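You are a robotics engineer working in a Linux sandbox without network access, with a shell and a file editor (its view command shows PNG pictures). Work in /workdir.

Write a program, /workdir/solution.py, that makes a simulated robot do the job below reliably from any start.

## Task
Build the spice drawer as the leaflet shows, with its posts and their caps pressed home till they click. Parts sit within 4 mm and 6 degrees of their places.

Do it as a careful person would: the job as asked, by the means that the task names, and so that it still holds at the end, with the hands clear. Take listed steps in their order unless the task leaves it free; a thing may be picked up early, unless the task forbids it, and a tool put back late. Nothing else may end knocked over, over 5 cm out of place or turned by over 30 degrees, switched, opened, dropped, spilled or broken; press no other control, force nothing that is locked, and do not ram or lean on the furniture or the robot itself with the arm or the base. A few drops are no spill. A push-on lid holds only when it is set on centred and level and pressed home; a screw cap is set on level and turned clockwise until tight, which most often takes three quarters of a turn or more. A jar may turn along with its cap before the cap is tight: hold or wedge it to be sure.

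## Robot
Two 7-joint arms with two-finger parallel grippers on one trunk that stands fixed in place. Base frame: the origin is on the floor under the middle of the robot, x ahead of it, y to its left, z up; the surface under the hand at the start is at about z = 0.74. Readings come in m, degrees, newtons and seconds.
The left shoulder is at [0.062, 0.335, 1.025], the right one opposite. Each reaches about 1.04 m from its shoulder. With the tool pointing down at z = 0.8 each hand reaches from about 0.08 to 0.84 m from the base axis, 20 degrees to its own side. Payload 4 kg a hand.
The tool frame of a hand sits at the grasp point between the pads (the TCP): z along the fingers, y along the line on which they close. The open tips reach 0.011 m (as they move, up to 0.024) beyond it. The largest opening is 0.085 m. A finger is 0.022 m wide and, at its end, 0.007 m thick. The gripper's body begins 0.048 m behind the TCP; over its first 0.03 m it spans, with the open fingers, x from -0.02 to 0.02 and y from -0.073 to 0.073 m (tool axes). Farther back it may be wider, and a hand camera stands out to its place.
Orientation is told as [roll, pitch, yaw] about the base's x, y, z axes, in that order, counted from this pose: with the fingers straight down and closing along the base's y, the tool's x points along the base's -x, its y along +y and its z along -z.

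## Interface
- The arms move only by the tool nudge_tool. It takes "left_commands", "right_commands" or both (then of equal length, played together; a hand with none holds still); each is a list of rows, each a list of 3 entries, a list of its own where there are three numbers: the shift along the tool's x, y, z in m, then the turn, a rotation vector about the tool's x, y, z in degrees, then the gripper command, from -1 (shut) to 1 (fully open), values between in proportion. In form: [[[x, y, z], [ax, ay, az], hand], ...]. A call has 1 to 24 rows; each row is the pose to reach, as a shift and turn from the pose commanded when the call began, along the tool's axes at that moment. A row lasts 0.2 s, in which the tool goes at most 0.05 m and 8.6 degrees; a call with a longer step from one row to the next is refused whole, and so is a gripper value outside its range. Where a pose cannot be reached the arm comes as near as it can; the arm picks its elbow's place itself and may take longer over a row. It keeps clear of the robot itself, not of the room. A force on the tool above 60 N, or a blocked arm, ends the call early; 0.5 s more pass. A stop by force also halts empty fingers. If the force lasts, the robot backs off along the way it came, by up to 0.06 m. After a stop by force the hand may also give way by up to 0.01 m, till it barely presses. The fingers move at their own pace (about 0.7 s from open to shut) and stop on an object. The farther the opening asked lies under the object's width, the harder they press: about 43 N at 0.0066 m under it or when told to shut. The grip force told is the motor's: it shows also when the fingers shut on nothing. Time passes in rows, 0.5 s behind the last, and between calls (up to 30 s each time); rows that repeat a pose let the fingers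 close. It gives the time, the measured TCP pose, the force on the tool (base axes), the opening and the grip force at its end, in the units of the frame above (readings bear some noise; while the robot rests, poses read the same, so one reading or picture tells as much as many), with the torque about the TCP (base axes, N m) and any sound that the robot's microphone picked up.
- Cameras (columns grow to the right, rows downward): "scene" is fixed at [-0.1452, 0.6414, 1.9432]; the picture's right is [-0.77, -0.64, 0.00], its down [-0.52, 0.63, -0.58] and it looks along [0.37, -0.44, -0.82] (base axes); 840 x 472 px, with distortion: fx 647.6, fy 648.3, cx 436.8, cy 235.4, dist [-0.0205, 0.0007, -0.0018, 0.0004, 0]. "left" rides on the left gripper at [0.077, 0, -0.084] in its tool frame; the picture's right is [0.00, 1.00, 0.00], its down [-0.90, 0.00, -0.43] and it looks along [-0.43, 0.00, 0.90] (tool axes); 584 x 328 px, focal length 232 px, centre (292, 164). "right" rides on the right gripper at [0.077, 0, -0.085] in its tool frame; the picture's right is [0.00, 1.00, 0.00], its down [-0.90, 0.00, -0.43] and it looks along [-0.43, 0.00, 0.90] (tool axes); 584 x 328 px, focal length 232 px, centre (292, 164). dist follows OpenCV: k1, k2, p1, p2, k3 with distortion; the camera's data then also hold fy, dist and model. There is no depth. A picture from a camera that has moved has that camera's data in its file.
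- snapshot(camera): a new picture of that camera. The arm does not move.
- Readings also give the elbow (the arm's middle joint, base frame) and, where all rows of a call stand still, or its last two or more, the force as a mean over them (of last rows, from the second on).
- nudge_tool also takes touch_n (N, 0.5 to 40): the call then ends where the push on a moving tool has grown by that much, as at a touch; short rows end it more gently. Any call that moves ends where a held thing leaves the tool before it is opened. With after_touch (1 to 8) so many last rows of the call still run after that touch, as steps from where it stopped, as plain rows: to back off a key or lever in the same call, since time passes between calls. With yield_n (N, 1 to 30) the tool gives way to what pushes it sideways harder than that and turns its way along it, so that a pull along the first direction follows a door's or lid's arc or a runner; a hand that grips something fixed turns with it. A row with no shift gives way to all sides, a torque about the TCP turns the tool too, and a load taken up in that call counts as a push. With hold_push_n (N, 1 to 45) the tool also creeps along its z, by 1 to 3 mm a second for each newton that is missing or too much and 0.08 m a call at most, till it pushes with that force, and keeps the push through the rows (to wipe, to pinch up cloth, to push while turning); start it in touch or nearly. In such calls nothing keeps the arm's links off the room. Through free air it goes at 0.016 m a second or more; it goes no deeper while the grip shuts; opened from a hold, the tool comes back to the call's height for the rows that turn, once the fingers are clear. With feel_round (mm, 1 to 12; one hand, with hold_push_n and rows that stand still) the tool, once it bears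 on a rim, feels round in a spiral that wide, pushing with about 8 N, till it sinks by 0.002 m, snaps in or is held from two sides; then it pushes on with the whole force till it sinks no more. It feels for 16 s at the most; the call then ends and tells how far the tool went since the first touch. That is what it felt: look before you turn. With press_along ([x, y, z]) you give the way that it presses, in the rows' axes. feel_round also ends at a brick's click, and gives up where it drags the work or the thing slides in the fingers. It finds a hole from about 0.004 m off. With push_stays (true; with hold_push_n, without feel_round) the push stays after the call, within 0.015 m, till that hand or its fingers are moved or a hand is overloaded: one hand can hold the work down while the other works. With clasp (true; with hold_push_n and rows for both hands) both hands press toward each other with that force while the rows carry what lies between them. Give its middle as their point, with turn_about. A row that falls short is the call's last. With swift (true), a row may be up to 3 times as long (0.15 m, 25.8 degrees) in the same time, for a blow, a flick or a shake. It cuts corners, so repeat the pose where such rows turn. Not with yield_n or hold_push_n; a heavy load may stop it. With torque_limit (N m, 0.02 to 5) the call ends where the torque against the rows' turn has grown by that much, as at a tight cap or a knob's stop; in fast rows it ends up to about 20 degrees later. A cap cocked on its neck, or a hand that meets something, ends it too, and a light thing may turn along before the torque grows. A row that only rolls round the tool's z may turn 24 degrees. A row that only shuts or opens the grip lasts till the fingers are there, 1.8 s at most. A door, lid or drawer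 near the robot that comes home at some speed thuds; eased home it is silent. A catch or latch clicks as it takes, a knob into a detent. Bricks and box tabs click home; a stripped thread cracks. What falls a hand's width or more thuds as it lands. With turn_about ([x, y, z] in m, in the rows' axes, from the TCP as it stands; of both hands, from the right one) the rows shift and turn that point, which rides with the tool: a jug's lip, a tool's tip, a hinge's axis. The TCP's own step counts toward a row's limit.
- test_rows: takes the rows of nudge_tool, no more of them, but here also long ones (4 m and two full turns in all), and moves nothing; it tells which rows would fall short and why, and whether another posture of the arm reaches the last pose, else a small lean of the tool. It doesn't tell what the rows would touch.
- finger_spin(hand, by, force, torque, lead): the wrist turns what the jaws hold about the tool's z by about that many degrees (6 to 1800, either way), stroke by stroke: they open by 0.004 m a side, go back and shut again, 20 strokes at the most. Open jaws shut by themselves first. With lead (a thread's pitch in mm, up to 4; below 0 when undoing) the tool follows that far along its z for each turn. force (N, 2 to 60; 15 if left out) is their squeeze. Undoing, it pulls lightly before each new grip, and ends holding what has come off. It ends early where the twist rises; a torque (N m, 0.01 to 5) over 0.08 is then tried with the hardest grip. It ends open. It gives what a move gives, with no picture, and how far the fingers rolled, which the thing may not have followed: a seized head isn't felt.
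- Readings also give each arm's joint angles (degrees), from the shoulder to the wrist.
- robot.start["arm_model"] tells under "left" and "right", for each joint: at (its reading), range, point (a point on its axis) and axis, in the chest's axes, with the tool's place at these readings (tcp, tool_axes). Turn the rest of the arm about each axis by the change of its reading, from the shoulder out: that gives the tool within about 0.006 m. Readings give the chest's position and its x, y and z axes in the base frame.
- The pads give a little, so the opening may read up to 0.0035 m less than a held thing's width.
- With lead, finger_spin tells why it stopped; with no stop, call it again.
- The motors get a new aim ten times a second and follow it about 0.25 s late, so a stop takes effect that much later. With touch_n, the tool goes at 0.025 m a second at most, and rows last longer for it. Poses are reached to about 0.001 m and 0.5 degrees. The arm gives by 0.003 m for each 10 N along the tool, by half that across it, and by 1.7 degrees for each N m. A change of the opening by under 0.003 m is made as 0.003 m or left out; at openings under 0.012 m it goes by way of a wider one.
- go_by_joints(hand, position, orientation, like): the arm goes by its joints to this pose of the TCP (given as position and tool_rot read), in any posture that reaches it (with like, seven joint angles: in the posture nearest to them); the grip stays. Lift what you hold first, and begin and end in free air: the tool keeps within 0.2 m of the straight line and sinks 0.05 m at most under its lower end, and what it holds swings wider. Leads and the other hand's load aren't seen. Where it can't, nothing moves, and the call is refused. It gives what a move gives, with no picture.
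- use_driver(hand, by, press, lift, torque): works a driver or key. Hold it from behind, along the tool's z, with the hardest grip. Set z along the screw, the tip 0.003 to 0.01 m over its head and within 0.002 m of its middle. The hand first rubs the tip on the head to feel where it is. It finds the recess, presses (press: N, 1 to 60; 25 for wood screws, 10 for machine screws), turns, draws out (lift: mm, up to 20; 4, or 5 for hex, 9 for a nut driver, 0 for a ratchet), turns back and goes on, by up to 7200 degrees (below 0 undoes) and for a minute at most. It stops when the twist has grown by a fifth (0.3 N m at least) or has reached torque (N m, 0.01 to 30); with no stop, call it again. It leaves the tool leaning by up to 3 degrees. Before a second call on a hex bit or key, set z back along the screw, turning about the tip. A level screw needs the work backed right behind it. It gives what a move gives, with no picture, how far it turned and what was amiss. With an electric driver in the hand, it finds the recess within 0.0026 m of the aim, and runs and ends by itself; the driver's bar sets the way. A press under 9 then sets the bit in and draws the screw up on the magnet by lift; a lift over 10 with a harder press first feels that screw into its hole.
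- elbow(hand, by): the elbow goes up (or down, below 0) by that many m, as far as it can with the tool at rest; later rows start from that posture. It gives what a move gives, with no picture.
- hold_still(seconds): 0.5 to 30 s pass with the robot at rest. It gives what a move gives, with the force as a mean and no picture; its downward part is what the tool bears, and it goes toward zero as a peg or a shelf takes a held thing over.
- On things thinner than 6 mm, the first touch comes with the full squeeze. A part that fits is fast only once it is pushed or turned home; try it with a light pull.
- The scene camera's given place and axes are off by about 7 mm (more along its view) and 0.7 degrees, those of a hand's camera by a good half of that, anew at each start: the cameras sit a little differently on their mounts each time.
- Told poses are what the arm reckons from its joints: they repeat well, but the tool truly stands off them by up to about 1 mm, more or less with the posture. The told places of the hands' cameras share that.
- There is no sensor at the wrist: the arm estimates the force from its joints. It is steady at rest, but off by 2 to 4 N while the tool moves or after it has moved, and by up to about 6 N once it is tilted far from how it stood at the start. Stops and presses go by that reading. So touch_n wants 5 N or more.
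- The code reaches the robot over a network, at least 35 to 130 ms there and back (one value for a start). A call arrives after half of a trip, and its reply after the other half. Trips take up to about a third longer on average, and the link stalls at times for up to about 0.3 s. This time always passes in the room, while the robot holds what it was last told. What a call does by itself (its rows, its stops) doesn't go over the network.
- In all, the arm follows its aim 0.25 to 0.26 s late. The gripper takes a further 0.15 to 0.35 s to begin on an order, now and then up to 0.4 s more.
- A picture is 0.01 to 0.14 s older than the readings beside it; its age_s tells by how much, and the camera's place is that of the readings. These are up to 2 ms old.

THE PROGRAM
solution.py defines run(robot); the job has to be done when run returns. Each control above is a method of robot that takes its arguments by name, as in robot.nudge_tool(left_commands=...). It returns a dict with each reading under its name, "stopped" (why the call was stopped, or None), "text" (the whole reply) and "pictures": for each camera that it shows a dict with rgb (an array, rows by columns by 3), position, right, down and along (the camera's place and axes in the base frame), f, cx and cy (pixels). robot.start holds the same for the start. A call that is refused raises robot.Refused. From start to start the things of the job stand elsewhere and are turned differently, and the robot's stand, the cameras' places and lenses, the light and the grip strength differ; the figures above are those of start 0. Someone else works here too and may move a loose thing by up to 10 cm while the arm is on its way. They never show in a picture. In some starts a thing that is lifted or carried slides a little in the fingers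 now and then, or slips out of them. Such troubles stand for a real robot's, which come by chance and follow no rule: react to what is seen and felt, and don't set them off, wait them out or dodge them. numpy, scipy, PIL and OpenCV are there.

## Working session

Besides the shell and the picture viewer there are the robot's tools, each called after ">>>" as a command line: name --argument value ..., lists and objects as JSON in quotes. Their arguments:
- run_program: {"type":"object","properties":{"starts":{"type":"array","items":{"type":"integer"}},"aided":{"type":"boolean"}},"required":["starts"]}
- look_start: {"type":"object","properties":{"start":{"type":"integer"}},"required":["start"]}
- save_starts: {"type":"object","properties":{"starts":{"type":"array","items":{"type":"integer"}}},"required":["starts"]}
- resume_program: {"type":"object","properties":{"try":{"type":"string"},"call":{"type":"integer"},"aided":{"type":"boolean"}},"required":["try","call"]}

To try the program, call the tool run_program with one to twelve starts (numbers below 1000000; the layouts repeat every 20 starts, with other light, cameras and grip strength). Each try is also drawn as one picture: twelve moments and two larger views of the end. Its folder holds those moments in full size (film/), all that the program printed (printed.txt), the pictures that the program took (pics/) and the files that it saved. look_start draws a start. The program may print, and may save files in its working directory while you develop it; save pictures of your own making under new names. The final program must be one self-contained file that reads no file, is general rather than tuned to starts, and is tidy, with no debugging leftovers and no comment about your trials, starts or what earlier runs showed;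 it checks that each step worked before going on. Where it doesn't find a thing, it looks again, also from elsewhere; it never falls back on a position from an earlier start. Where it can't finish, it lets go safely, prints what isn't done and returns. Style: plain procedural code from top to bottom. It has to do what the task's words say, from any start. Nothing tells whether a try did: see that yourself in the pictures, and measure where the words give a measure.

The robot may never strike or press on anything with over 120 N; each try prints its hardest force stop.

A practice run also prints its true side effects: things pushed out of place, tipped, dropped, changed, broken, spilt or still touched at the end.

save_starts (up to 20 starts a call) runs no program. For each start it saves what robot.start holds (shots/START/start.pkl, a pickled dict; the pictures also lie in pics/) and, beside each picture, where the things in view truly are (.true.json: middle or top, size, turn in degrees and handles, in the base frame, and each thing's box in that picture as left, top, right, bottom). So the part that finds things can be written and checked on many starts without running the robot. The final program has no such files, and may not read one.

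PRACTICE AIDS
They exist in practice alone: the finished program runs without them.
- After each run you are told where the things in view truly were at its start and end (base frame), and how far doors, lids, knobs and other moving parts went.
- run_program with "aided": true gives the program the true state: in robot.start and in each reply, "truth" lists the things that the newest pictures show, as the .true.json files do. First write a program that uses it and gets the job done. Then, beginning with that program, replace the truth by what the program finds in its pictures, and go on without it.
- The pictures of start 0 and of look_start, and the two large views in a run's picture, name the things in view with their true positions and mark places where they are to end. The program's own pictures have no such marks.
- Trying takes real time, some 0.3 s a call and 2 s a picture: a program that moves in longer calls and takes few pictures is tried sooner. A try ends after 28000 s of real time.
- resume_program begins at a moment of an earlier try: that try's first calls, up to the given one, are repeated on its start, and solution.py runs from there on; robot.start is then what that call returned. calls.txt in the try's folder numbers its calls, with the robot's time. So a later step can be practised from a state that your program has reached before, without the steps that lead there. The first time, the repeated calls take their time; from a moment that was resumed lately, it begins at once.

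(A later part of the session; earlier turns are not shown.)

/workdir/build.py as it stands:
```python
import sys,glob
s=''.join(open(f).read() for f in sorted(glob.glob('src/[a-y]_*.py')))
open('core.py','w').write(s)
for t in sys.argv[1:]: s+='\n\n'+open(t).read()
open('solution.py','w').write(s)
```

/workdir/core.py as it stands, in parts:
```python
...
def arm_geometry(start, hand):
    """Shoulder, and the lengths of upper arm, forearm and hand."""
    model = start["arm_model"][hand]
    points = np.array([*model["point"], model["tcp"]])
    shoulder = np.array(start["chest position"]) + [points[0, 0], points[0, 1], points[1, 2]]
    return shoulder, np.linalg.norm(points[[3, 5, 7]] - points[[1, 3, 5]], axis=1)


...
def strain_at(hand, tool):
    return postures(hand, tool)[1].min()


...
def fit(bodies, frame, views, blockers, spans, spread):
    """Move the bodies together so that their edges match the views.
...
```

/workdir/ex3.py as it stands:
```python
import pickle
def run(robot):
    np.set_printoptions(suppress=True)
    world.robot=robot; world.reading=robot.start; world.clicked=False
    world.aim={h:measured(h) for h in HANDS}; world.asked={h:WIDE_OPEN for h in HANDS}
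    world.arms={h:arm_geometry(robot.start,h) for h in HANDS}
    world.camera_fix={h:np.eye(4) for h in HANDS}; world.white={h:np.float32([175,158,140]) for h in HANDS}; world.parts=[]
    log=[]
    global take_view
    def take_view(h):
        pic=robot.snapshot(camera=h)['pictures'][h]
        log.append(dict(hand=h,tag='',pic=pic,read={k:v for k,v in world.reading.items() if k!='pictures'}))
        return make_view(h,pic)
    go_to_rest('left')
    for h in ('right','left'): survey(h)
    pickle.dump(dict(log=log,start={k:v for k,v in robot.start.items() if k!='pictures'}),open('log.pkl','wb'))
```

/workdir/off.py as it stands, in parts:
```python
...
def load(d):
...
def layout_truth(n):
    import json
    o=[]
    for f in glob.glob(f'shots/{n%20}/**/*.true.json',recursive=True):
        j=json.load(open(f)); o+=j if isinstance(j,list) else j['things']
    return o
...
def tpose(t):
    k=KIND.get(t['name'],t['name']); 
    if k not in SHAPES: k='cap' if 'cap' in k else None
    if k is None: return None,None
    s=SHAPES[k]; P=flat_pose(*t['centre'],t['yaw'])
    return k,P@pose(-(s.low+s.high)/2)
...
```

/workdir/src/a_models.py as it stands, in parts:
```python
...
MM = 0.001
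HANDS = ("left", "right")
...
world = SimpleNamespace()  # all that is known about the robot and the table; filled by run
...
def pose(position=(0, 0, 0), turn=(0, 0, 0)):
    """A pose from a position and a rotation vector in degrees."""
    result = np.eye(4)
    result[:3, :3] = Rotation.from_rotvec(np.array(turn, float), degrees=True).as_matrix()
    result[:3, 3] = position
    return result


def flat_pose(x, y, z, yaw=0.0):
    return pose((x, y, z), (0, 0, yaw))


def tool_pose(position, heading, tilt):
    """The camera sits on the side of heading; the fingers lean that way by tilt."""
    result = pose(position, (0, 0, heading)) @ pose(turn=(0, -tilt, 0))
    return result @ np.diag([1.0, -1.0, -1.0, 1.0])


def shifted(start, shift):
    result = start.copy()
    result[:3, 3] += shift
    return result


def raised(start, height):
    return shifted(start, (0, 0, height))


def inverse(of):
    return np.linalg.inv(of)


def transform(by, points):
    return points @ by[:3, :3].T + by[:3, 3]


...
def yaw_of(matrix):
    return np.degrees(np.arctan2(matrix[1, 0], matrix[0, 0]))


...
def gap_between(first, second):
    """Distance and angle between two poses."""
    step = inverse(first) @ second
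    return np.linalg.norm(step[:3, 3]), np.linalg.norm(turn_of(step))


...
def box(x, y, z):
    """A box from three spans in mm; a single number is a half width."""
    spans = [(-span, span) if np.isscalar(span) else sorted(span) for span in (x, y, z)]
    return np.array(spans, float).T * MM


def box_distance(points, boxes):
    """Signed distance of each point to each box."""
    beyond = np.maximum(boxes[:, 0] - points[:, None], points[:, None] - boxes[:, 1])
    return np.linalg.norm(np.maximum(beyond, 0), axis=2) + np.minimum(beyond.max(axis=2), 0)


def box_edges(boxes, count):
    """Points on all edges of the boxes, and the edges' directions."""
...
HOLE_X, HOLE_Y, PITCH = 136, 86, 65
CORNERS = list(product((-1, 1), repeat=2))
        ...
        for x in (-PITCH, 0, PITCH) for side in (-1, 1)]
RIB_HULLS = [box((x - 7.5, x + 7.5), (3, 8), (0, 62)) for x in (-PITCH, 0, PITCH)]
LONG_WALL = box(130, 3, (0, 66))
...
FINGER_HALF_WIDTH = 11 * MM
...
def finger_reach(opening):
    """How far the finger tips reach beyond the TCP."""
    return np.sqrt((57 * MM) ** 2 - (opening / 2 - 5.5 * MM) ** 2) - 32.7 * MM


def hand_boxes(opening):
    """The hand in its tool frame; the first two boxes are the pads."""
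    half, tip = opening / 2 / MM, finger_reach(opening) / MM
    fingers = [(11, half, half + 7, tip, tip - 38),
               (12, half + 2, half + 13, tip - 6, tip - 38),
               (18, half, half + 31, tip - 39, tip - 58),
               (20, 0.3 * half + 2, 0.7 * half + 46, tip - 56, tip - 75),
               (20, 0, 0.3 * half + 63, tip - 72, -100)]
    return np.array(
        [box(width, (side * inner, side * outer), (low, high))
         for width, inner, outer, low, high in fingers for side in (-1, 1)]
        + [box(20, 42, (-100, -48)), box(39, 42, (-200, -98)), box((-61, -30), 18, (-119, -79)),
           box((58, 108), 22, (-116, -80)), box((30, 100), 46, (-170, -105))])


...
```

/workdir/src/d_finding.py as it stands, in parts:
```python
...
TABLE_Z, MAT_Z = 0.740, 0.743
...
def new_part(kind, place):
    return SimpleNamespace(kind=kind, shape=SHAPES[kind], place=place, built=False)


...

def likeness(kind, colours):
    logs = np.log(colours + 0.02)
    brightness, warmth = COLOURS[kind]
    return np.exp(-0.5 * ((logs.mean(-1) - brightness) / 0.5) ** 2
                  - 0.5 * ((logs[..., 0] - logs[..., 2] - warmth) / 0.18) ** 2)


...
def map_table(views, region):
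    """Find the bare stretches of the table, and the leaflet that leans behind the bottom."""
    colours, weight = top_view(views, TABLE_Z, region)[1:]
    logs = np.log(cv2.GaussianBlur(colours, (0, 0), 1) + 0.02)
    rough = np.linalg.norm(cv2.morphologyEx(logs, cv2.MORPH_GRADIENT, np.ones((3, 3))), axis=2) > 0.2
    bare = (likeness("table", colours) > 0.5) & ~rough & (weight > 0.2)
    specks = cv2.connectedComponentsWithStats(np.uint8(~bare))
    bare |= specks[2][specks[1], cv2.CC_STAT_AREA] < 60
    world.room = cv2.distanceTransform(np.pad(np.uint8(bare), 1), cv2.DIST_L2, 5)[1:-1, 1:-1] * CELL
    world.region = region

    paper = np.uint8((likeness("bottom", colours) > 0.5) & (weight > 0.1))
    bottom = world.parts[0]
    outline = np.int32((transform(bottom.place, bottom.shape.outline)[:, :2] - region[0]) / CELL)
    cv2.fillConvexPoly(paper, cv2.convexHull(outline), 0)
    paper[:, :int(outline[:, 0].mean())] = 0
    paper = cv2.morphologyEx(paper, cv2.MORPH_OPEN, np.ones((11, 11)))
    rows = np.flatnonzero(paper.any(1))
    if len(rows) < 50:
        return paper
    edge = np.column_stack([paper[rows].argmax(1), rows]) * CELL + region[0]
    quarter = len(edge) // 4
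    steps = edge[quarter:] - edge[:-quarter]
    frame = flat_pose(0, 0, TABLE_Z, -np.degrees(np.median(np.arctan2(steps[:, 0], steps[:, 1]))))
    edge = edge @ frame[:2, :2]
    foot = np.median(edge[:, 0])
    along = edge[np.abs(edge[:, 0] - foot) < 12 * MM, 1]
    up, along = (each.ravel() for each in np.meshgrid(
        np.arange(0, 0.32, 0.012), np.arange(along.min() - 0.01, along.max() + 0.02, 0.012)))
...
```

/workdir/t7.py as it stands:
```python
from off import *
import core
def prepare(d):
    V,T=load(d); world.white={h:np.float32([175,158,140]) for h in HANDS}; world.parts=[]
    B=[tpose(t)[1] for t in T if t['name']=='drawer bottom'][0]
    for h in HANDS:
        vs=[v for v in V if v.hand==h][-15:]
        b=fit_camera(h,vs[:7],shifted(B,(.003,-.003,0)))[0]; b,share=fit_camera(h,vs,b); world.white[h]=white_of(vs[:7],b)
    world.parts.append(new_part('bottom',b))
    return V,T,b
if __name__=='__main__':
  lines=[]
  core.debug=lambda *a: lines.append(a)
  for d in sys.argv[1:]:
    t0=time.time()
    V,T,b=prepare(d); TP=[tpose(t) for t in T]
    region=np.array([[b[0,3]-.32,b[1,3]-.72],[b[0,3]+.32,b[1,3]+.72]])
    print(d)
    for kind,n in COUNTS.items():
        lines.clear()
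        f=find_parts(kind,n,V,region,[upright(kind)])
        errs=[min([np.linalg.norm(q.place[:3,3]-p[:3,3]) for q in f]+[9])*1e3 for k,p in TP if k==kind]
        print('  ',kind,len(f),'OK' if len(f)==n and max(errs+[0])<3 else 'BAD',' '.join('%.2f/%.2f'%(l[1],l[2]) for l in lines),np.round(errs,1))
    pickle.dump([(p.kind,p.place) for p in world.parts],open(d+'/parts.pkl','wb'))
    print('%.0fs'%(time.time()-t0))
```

View /workdir/v/a.png

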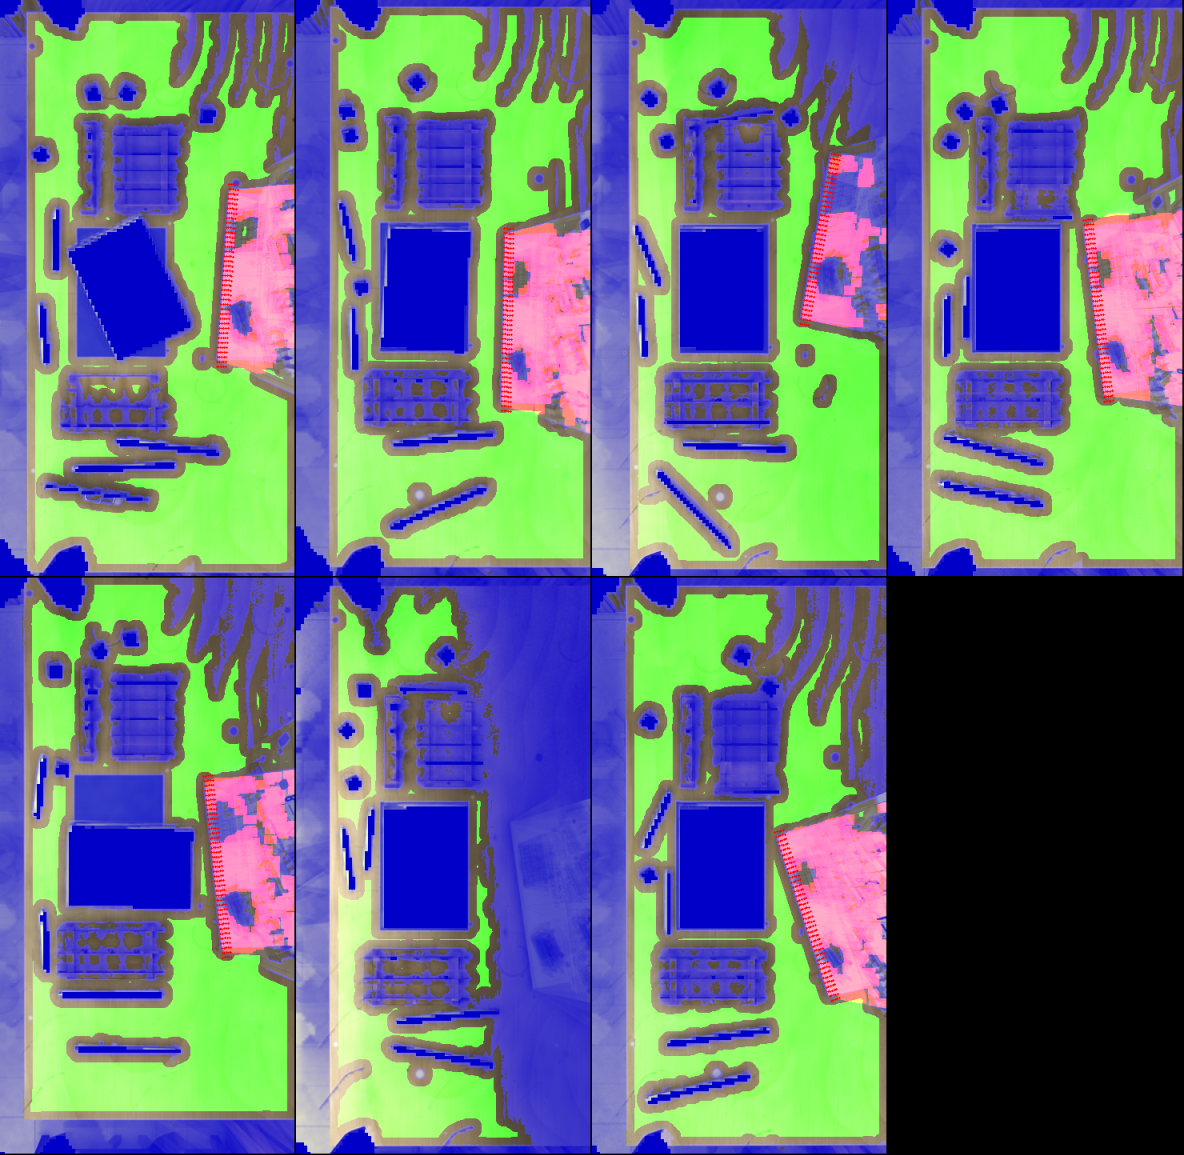

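```bash
cd /workdir && python3 - <<'EOF'
p='/workdir/src/d_finding.py'; s=open(p).read()
s=s.replace("def likeness(kind, colours):","def likeness(kind, colours, tolerance=0.6):").replace("- brightness) / 0.5) ** 2","- brightness) / tolerance) ** 2")
s=s.replace('likeness("table", colours)','likeness("table", colours, 1.5)').replace('likeness("bottom", colours) > 0.5','likeness("bottom", colours, 1.5) > 0.5')
s=s.replace("        return paper\n","        return\n").replace("    return paper\n","")
open(p,'w').write(s)
p='/workdir/src/a_models.py'; s=open(p).read()
s=s.replace("box((x - 7.5, x + 7.5), (3, 8), (0, 62))","box((x - 10, x + 10), (3, 8), (0, 62))")
s=s.replace("box((30, 100), 46, (-170, -105))])","box((30, 100), 46, (-170, -105)),\n           box(55, 55, (-330, -200))])")
open(p,'w').write(s)
EOF
cat > src/e_planning.py <<'EOF'


# ---------------------------------------------------------------- planning

SAFE_Z = 0.87  # above everything that stands on the table
CAP_SEAT = 82


def slot(x, y, z=0, yaw=0):
    return flat_pose(x * MM, y * MM, z * MM, yaw)


STEPS = [  # the leaflet's steps, with the places in the bottom's frame; the front is at -y
    ("post", [slot(a * HOLE_X, b * HOLE_Y) for a, b in CORNERS]),
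    ("front", [slot(0, -HOLE_Y)]),
    ("back", [slot(0, HOLE_Y, yaw=180)]),
    ("side", [slot(a * HOLE_X, 0, yaw=90) for a in (-1, 1)]),
    ("short divider", [slot(a * PITCH, 0, yaw=90) for a in (-1, 0, 1)]),
    ("long divider", [slot(0, 0)]),
    ("long rail", [slot(0, b * HOLE_Y, 66) for b in (-1, 1)]),
    ("short rail", [slot(a * HOLE_X, 0, 66, 90) for a in (-1, 1)]),
    ("cap", [slot(a * HOLE_X, b * HOLE_Y, CAP_SEAT) for a, b in CORNERS]),
]


def turns_alike(kind):
    """The turns about the vertical that leave a part as it is."""
    count = {"post": 4, "cap": 4, "front": 1, "back": 1}.get(kind, 2)
    return [pose(turn=(0, 0, 360 * index / count)) for index in range(count)]


def cloud_below(points):
    """The points and all below them: what a hand can meet that comes from above."""
    drops = np.arange(0, points[:, 2].max() - TABLE_Z, 8 * MM)
    cloud = (points - drops[:, None, None] * [0, 0, 1]).reshape(-1, 3)
    return cloud[cloud[:, 2] > TABLE_Z]


def cloud_of(parts):
    return np.vstack([cloud_below(transform(part.place, part.shape.outline)) for part in parts])


def rack_under(part):
    """Points on the rack that a part stands in, if it stands higher than the table."""
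    if part.place[2, 3] + part.shape.low[2] < TABLE_Z + 2.5 * MM:
        return np.zeros((0, 3))
    rack = box(max(0.8 * part.shape.high[0] / MM, 22), 25, (0, 22))
    foot = flat_pose(*part.place[:2, 3], TABLE_Z, yaw_of(part.place))
    return cloud_below(transform(foot, box_edges([rack], shares_for_touching)[0]))


def clearance(tool, opening, cloud):
    points = transform(inverse(tool), cloud)
    points = points[(np.abs(points[:, :2]) < [0.125, 0.095]).all(1) & (points[:, 2] < 0.04)]
    return box_distance(points, hand_boxes(opening)).min() if len(points) else 0.015


def lowest_of_hand(tool, opening):
    corners = box_edges(hand_boxes(opening), lambda length: np.arange(2.0))[0]
    return transform(tool, corners)[:, 2].min()


def aloft(tool, grasp):
    """The tool raised until the part in its grasp is above everything else."""
    return raised(tool, SAFE_Z - transform(tool @ inverse(grasp.tool), grasp.shape.outline)[:, 2].min())


def grasps_on(part):
    """Ways to take a part from above: the tool in the part's frame, the width, and a cost."""
    axes = [part.place[:3, index] for index in range(3) if abs(part.place[2, index]) < 0.7]
    body = np.array([part.shape.low, part.shape.high])
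    if part.kind in ("front", "back"):
        body = LONG_WALL
    corners = transform(part.place, body)
    middle, (floor, top) = corners.mean(0), sorted(corners[:, 2])
    grasps = []
    for along, across in (axes, axes[::-1]):
        length, width = (abs((corners[1] - corners[0]) @ axis) for axis in (along, across))
        if width > 0.07:
            continue
        offsets = [0] + [32.5, -32.5] * (length > 0.1) + [55, -55, 97.5] * (length > 0.2)
        depths = [34] if part.kind == "post" else [24, 17] if top - floor > 0.04 else [24]
        for way, offset, depth, tilt in product((along, -along), offsets, depths, range(-45, 56, 10)):
            lean = np.radians(tilt)
            tip = max(top - depth * MM, floor + 2 * MM + FINGER_HALF_WIDTH * abs(np.sin(lean)))
            forward = offset * MM + np.tan(lean) * (top - tip) / 2
            tool = tool_pose([*(middle + forward * way)[:2], tip], np.degrees(np.arctan2(*way[1::-1])), tilt)
            tool = inverse(part.place) @ tool @ pose((0, 0, -finger_reach(width)))
            cost = ((offset - 20 * (length > 0.1)) / 70) ** 2 + (depths[0] - depth) / 20
            grasps.append(SimpleNamespace(tool=tool, width=width, cost=cost, shape=part.shape))
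    return grasps


def pose_cost(hand, tool, grasp, best_tilt):
    """How awkward it is for the arm to bring the tool down to this pose."""
    tilt = np.degrees(np.arctan2(tool[2, 0], -tool[2, 2]))
    if abs(tilt) > 60 or abs(tool[2, 1]) > 0.3:
        return np.inf
    strain = strain_at(hand, tool)
    if np.isfinite(strain):
        strain = max(strain, strain_at(hand, aloft(tool, grasp)))
    return strain + ((tilt - best_tilt) / 35) ** 2 + max(-tilt, 0) / 10


def room_for(tool, grasp, cloud):
    """The opening with which the hand fits in here, and a cost for a tight fit."""
    for margin in (8 * MM, 4 * MM):
        gap = clearance(tool, grasp.width + 2 * margin, cloud)
        if gap > 3 * MM:
            return grasp.width + 2 * margin, max(1 - gap / (10 * MM), 0) + (8 * MM - margin) / (4 * MM)
    return None, np.inf


def fingers_fit(grasp):
    """Whether nothing but the pads meets the part itself."""
    own = transform(inverse(grasp.tool), grasp.shape.outline)
    distances = box_distance(own, hand_boxes(grasp.width + MM))
    return distances[:, :2].min() > 0 and distances[:, 2:].min() > 0.4 * MM


def leaning(tool, width, lean):
    """The tool rolled about the finger tips; the fingers right the part as they close."""
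    tips = pose((0, 0, finger_reach(width)))
    return raised(tool @ tips @ pose(turn=(lean, 0, 0)) @ inverse(tips),
                  (width / 2 + 15 * MM) * abs(np.sin(np.radians(lean))))


def pick_options(part):
    """The grasps that the arms can reach, each with its hand."""
    options = []
    leans = (0, -12, 12) if "rail" in part.kind else (0,)
    for hand, grasp, lean in product(HANDS, grasps_on(part), leans):
        source = leaning(part.place @ grasp.tool, grasp.width, lean)
        cost = grasp.cost + abs(lean) / 3 + pose_cost(hand, source, grasp, 10)
        if cost < 12:
            options.append(SimpleNamespace(hand=hand, grasp=grasp, lean=lean, source=source, cost=cost))
    return options


def plan_move(part, target, others, options=None):
    """The cheapest way for one hand to take a part to the target, or None."""
    best_tilt = 10 if part.kind in ("post", "cap") else 22
    plans = []
    for option, turn in product(pick_options(part) if options is None else options, turns_alike(part.kind)):
        tool = target @ turn @ option.grasp.tool
        cost = option.cost + pose_cost(option.hand, tool, option.grasp, best_tilt)
        if cost < 14:
            cost += gap_between(option.source, tool)[1] / 360
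            plans.append(SimpleNamespace(**{**vars(option), "cost": cost}, turn=turn))
    cloud, best = np.vstack([cloud_of(others), *world.fixed]), None
    for plan in sorted(plans, key=lambda plan: plan.cost):
        if best and plan.cost > best.cost:
            break
        if not fingers_fit(plan.grasp):
            continue
        plan.opening, at_source = room_for(plan.source, plan.grasp, cloud)
        if plan.opening:
            plan.release, at_target = room_for(target @ plan.turn @ plan.grasp.tool, plan.grasp, cloud)
            plan.cost += at_source + at_target
            if plan.release and (not best or plan.cost < best.cost):
                best = plan
    return best
EOF
python3 build.py ex3.py; cat > t10.py <<'EOF'
from off import *
st=pickle.load(open('shots/0/start.pkl','rb')); world.arms={h:arm_geometry(st,h) for h in HANDS}
def layout(n):
    seen={}
    for t in layout_truth(n): seen[(t['name'],tuple(np.round(t['centre'],2)))]=t
    parts=[new_part(*tpose(t)) for t in seen.values()]
    for d in glob.glob('runs/*/parts.pkl'):
        if int(d.split('/')[1].split('start')[1])%20==n: return [new_part(*p) for p in pickle.load(open(d,'rb'))]
    posts=[p for p in parts if p.kind=='post']
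    if len(posts)==3: parts.append(new_part('post',shifted(min(posts,key=lambda p:p.place[1,3]).place,(0,-.06,0))))
    return parts
def tilt(T): return np.degrees(np.arctan2(T[2,0],-T[2,2]))
if __name__=='__main__':
  for n in map(int,sys.argv[1:]):
    t0=time.time()
    parts=layout(n); B=parts[0].place
    if B[0,1]<0: B=B@pose(turn=(0,0,180))
    world.fixed=[rack_under(p) for p in parts[1:]]
    out=[]
    for kind,slots in STEPS:
        for S in sorted(slots,key=lambda S:-(B@S)[0,3]):
            c=[(plan_move(p,B@S,[q for q in parts if q is not p]),p) for p in parts if p.kind==kind and not p.built]
            ok=[x for x in c if x[0]]
            if ok:
                pl,p=min(ok,key=lambda x:x[0].cost); out.append('%s%.0f'%(pl.hand[0],pl.cost)+('L' if pl.lean else '')+('/%.0f'%tilt(pl.source) if abs(tilt(pl.source))>36 else ''))
            elif c: p=c[0][1]; out.append('XX')
            else: p=new_part(kind,None); parts.append(p); out.append('-')
            p.place=B@S; p.built=True
        out.append('|')
    print(n,'(%.2f %.2f %.0f)'%(B[0,3],B[1,3],yaw_of(B)),' '.join(out),'%.0fs'%(time.time()-t0),flush=True)
EOF
export OMP_NUM_THREADS=1 OPENBLAS_NUM_THREADS=1; (python3 t10.py 0 1 2 3 4 5 6 7 8 9 > v/o1.txt &  python3 t10.py 10 11 12 13 14 15 16 17 18 19 > v/o2.txt; wait); cat v/o1.txt v/o2.txt
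```

```text
Traceback (most recent call last):
  File "/workdir/t10.py", line 22, in <module>
    c=[(plan_move(p,B@S,[q for q in parts if q is not p]),p) for p in parts if p.kind==kind and not p.built]
        ~~~~~~~~~^^^^^^^^^^^^^^^^^^^^^^^^^^^^^^^^^^^^^^^^
  File "/workdir/core.py", line 930, in plan_move
    for option, turn in product(pick_options(part) if options is None else options, turns_alike(part.kind)):
                                ~~~~~~~~~~~~^^^^^^
  File "/workdir/core.py", line 918, in pick_options
    for hand, grasp, lean in product(HANDS, grasps_on(part), leans):
                                            ~~~~~~~~~^^^^^^
  File "/workdir/core.py", line 867, in grasps_on
    offsets = [0] + [32.5, -32.5] * (length > 0.1) + [55, -55, 97.5] * (length > 0.2)
                    ~~~~~~~~~~~~~~^~~~~~~~~~~~~~~~
TypeError: can't multiply sequence by non-int of type 'numpy.bool'
Traceback (most recent call last):
  File "/workdir/t10.py", line 22, in <module>
    c=[(plan_move(p,B@S,[q for q in parts if q is not p]),p) for p in parts if p.kind==kind and not p.built]
        ~~~~~~~~~^^^^^^^^^^^^^^^^^^^^^^^^^^^^^^^^^^^^^^^^
  File "/workdir/core.py", line 930, in plan_move
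    for option, turn in product(pick_options(part) if options is None else options, turns_alike(part.kind)):
                                ~~~~~~~~~~~~^^^^^^
  File "/workdir/core.py", line 918, in pick_options
    for hand, grasp, lean in product(HANDS, grasps_on(part), leans):
                                            ~~~~~~~~~^^^^^^
  File "/workdir/core.py", line 867, in grasps_on
    offsets = [0] + [32.5, -32.5] * (length > 0.1) + [55, -55, 97.5] * (length > 0.2)
                    ~~~~~~~~~~~~~~^~~~~~~~~~~~~~~~
TypeError: can't multiply sequence by non-int of type 'numpy.bool'
```

```bash
cd /workdir && python3 - <<'EOF'
p='/workdir/src/e_planning.py'; s=open(p).read()
s=s.replace("        offsets = [0] + [32.5, -32.5] * (length > 0.1) + [55, -55, 97.5] * (length > 0.2)\n","        offsets = [each for each in (0, 32.5, -32.5, 55, -55) if abs(each) * MM < 0.3 * length]\n")
s=s.replace("(offset - 20 * (length > 0.1))","(offset - 20 * (length > 0.15))")
open(p,'w').write(s)
EOF
python3 build.py ex3.py; export OMP_NUM_THREADS=1 OPENBLAS_NUM_THREADS=1; (python3 t10.py 0 1 2 3 4 5 6 7 8 9 > v/o1.txt &  python3 t10.py 10 11 12 13 14 15 16 17 18 19 > v/o2.txt; wait); cat v/o1.txt v/o2.txt
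```

```text
0 (0.48 0.00 -90) r0 l0 r0 r0 | l0 | l0 | r0 l0 | r0 r0 r0 | l0 | l0 l1 | l0 r2 | - - - - | 8s
1 (0.55 0.04 -115) l0 r0 r0 l0 | l0 | l0 | l1 r0 | r0 r0 r0 | l0 | l0 l0 | l0 r0 | l0 r0 r0 r0 | 6s
2 (0.59 -0.05 -86) r0 r0 r0 r0 | l0 | l0 | r0 r0 | r0 r0 r0 | l0 | l0 l3 | l0 r1 | r0 l0 r1 r1 | 8s
3 (0.53 0.10 -90) l0 l0 r0 l0 | l0 | l0 | r0 r0 | r0 r0 r0 | l0 | l0 l0 | r0 r0 | r1 l1 r1 XX | 10s
4 (0.54 -0.05 -90) r0 l0 r0 r0 | l0 | l0 | r0 r2 | r0 r0 r0 | l0 | l0 l0 | r0 XX | r0 r1 l1 r1 | 40s
5 (0.66 0.02 -178) r1 l1 r0 r0 | l1 | l1 | XX r0 | r1 r0 r0 | l0 | l0 l2 | l4/55 l0 | r1 l0 r0 r0 | 4s
6 (0.68 0.06 -103) l0 r0 r0 r0 | l1 | XX | l0 r0 | r1 r0 r0 | l0 | XX l0 | l0 r0 | - - - - | 3s
7 (0.53 -0.10 -90) r0 r0 r0 r0 | l0 | l0 | r0 r0 | r0 r0 r0 | l0 | l0 l1 | l0 XX | r0 r1 l0 r1 | 27s
8 (0.54 -0.00 -90) r0 l0 r0 r0 | l1 | l0 | r0 r0 | r0 r0 r0 | l0 | l0 l3 | r0 r0 | - - - - | 4s
9 (0.63 -0.00 -90) l0 r0 r0 r0 | l0 | l1 | r0 r1 | r0 r0 r0 | l0 | l1 l0 | r1 XX | l1 r0 r0 r1 | 21s
10 (0.54 0.00 -90) r0 l0 r0 r0 | l0 | l0 | r0 r0 | r0 r0 r0 | l0 | l0 XX | r0 l0 | - - - - | 7s
11 (0.69 -0.03 -82) r0 l1 r0 r0 | l0 | l2 | r1 r0 | r0 r0 r0 | l1 | l1 l0 | r0 l0 | - - - - | 3s
12 (0.64 -0.05 -90) r0 r1 r0 r0 | l0 | l1 | r0 r0 | r0 r0 r0 | l0 | l1 l6L | l0 r1 | - - - - | 7s
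13 (0.58 0.05 -93) l0 r0 r0 r0 | l1 | l0 | l0 r0 | r0 r0 r0 | l0 | l0 l1 | l0 r0 | - - - - | 4s
14 (0.54 -0.00 -164) l0 l0 r0 r0 | l1 | l1 | l0 r0 | r0 r0 r0 | l0 | l0 l0 | l0 r0 | - - - - | 5s
15 (0.58 0.05 -90) r0 l0 r0 r0 | l0 | l0 | r0 r0 | r0 r0 r0 | l0 | l0 l0 | l0 r0 | - - - - | 4s
16 (0.54 -0.10 -103) r0 r0 r0 r0 | l1 | r0 | r0 r1 | r0 r0 r0 | l0 | l0 l0 | r0 l1 | - - - - | 5s
17 (0.65 0.04 -78) r0 l0 r0 r0 | l0 | l1 | r0 r0 | r0 r0 r0 | l0 | l0 l0 | r0 l1 | - - - - | 5s
18 (0.69 0.00 -90) r0 l1 r0 r0 | l0 | XX | r0 r0 | r0 r0 r0 | l0 | l2/45 l2 | r0 XX | r0 l0 r0 r1 | 6s
19 (0.51 0.04 -179) l0 l0 r0 r0 | l1 | l1 | r0 r0 | r0 r0 r0 | l0 | l0 l0 | l0 r4L | - - - - | 8s
```

```bash
cd /workdir
cat > t11.py <<'EOF'
from t10 import *
for n,kind in ((3,'cap'),(10,'long rail'),(12,'long rail'),(19,'short rail'),(18,'short rail')):
    parts=layout(n); fixed=np.vstack([rack_under(p) for p in parts[1:]])
    print(n,[(p.kind,p.place[:2,3].round(3),round(yaw_of(p.place))) for p in parts if p.kind in (kind,'bottom','long divider','short divider')])
    for p in parts:
        if p.kind==kind:
            o=pick_options(p)
            print('  ',p.place[:2,3],len(o),'best clearance to racks',max([clearance(x.source,x.grasp.width+.008,fixed) for x in o]+[-1]), 'mincost',min([x.cost for x in o]+[99]))
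EOF
python3 t11.py
```

```text
3 [('bottom', array([0.525, 0.098]), -90), ('long divider', array([0.515, 0.43 ]), 0), ('short divider', array([ 0.593, -0.205]), 0), ('short divider', array([ 0.594, -0.25 ]), 0), ('short divider', array([ 0.569, -0.332]), 170), ('cap', array([ 0.516, -0.401]), 56), ('cap', array([ 0.389, -0.27 ]), 72), ('cap', array([ 0.699, -0.33 ]), 139), ('cap', array([ 0.347, -0.377]), 41)]
   [ 0.516 -0.401] 45 best clearance to racks 0.06248358090249619 mincost 0.027352607709750565
   [ 0.389 -0.27 ] 63 best clearance to racks -0.0026500006250595454 mincost 0.027352607709750565
   [ 0.699 -0.33 ] 33 best clearance to racks 0.036093053168079724 mincost 0.027352607709750548
   [ 0.347 -0.377] 36 best clearance to racks 0.06411552954792979 mincost 0.02735260770975058
10 [('bottom', array([0.535, 0.   ]), -90), ('long rail', array([0.5  , 0.375]), -2), ('long rail', array([0.509, 0.529]), -136), ('short divider', array([ 0.6  , -0.305]), -1), ('short divider', array([ 0.595, -0.35 ]), 0), ('short divider', array([ 0.595, -0.395]), 0), ('long divider', array([0.515, 0.33 ]), 0)]
   [0.5   0.375] 252 best clearance to racks 0.0003053938732679798 mincost 0.05924036281179138
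   [0.509 0.529] 264 best clearance to racks 0.1274041101062546 mincost 0.05924036281179138
12 [('bottom', array([ 0.635, -0.05 ]), -90), ('long rail', array([0.623, 0.33 ]), 2), ('long rail', array([0.722, 0.427]), 1), ('short divider', array([ 0.695, -0.355]), 0), ('short divider', array([ 0.695, -0.4  ]), 0), ('short divider', array([ 0.695, -0.445]), 0), ('long divider', array([0.615, 0.28 ]), 0)]
   [0.623 0.33 ] 250 best clearance to racks 0.005151662063659683 mincost 0.05924036281179138
   [0.722 0.427] 165 best clearance to racks 0.08065317385067691 mincost 0.05924036281179138
19 [('bottom', array([0.505, 0.039]), -179), ('short rail', array([0.305, 0.084]), -88), ('short rail', array([ 0.313, -0.094]), -90), ('short divider', array([ 0.545, -0.305]), 0), ('short divider', array([ 0.545, -0.35 ]), 0), ('short divider', array([ 0.604, -0.424]), 21), ('long divider', array([0.465, 0.33 ]), 0)]
   [0.305 0.084] 316 best clearance to racks 0.10967226552190197 mincost 0.05924036281179138
   [ 0.313 -0.094] 313 best clearance to racks 0.10750406329876291 mincost 0.05924036281179138
18 [('bottom', array([0.685, 0.001]), -90), ('long divider', array([0.666, 0.331]), 0), ('short divider', array([ 0.746, -0.304]), 0), ('short divider', array([ 0.746, -0.349]), 0), ('short divider', array([ 0.745, -0.394]), 0), ('short rail', array([ 0.481, -0.211]), 85), ('short rail', array([0.819, 0.067]), 86)]
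   [ 0.481 -0.211] 307 best clearance to racks 0.05519269824545345 mincost 0.05924036281179136
   [0.819 0.067] 32 best clearance to racks 0.077543231345834 mincost 4.591279017723509
```

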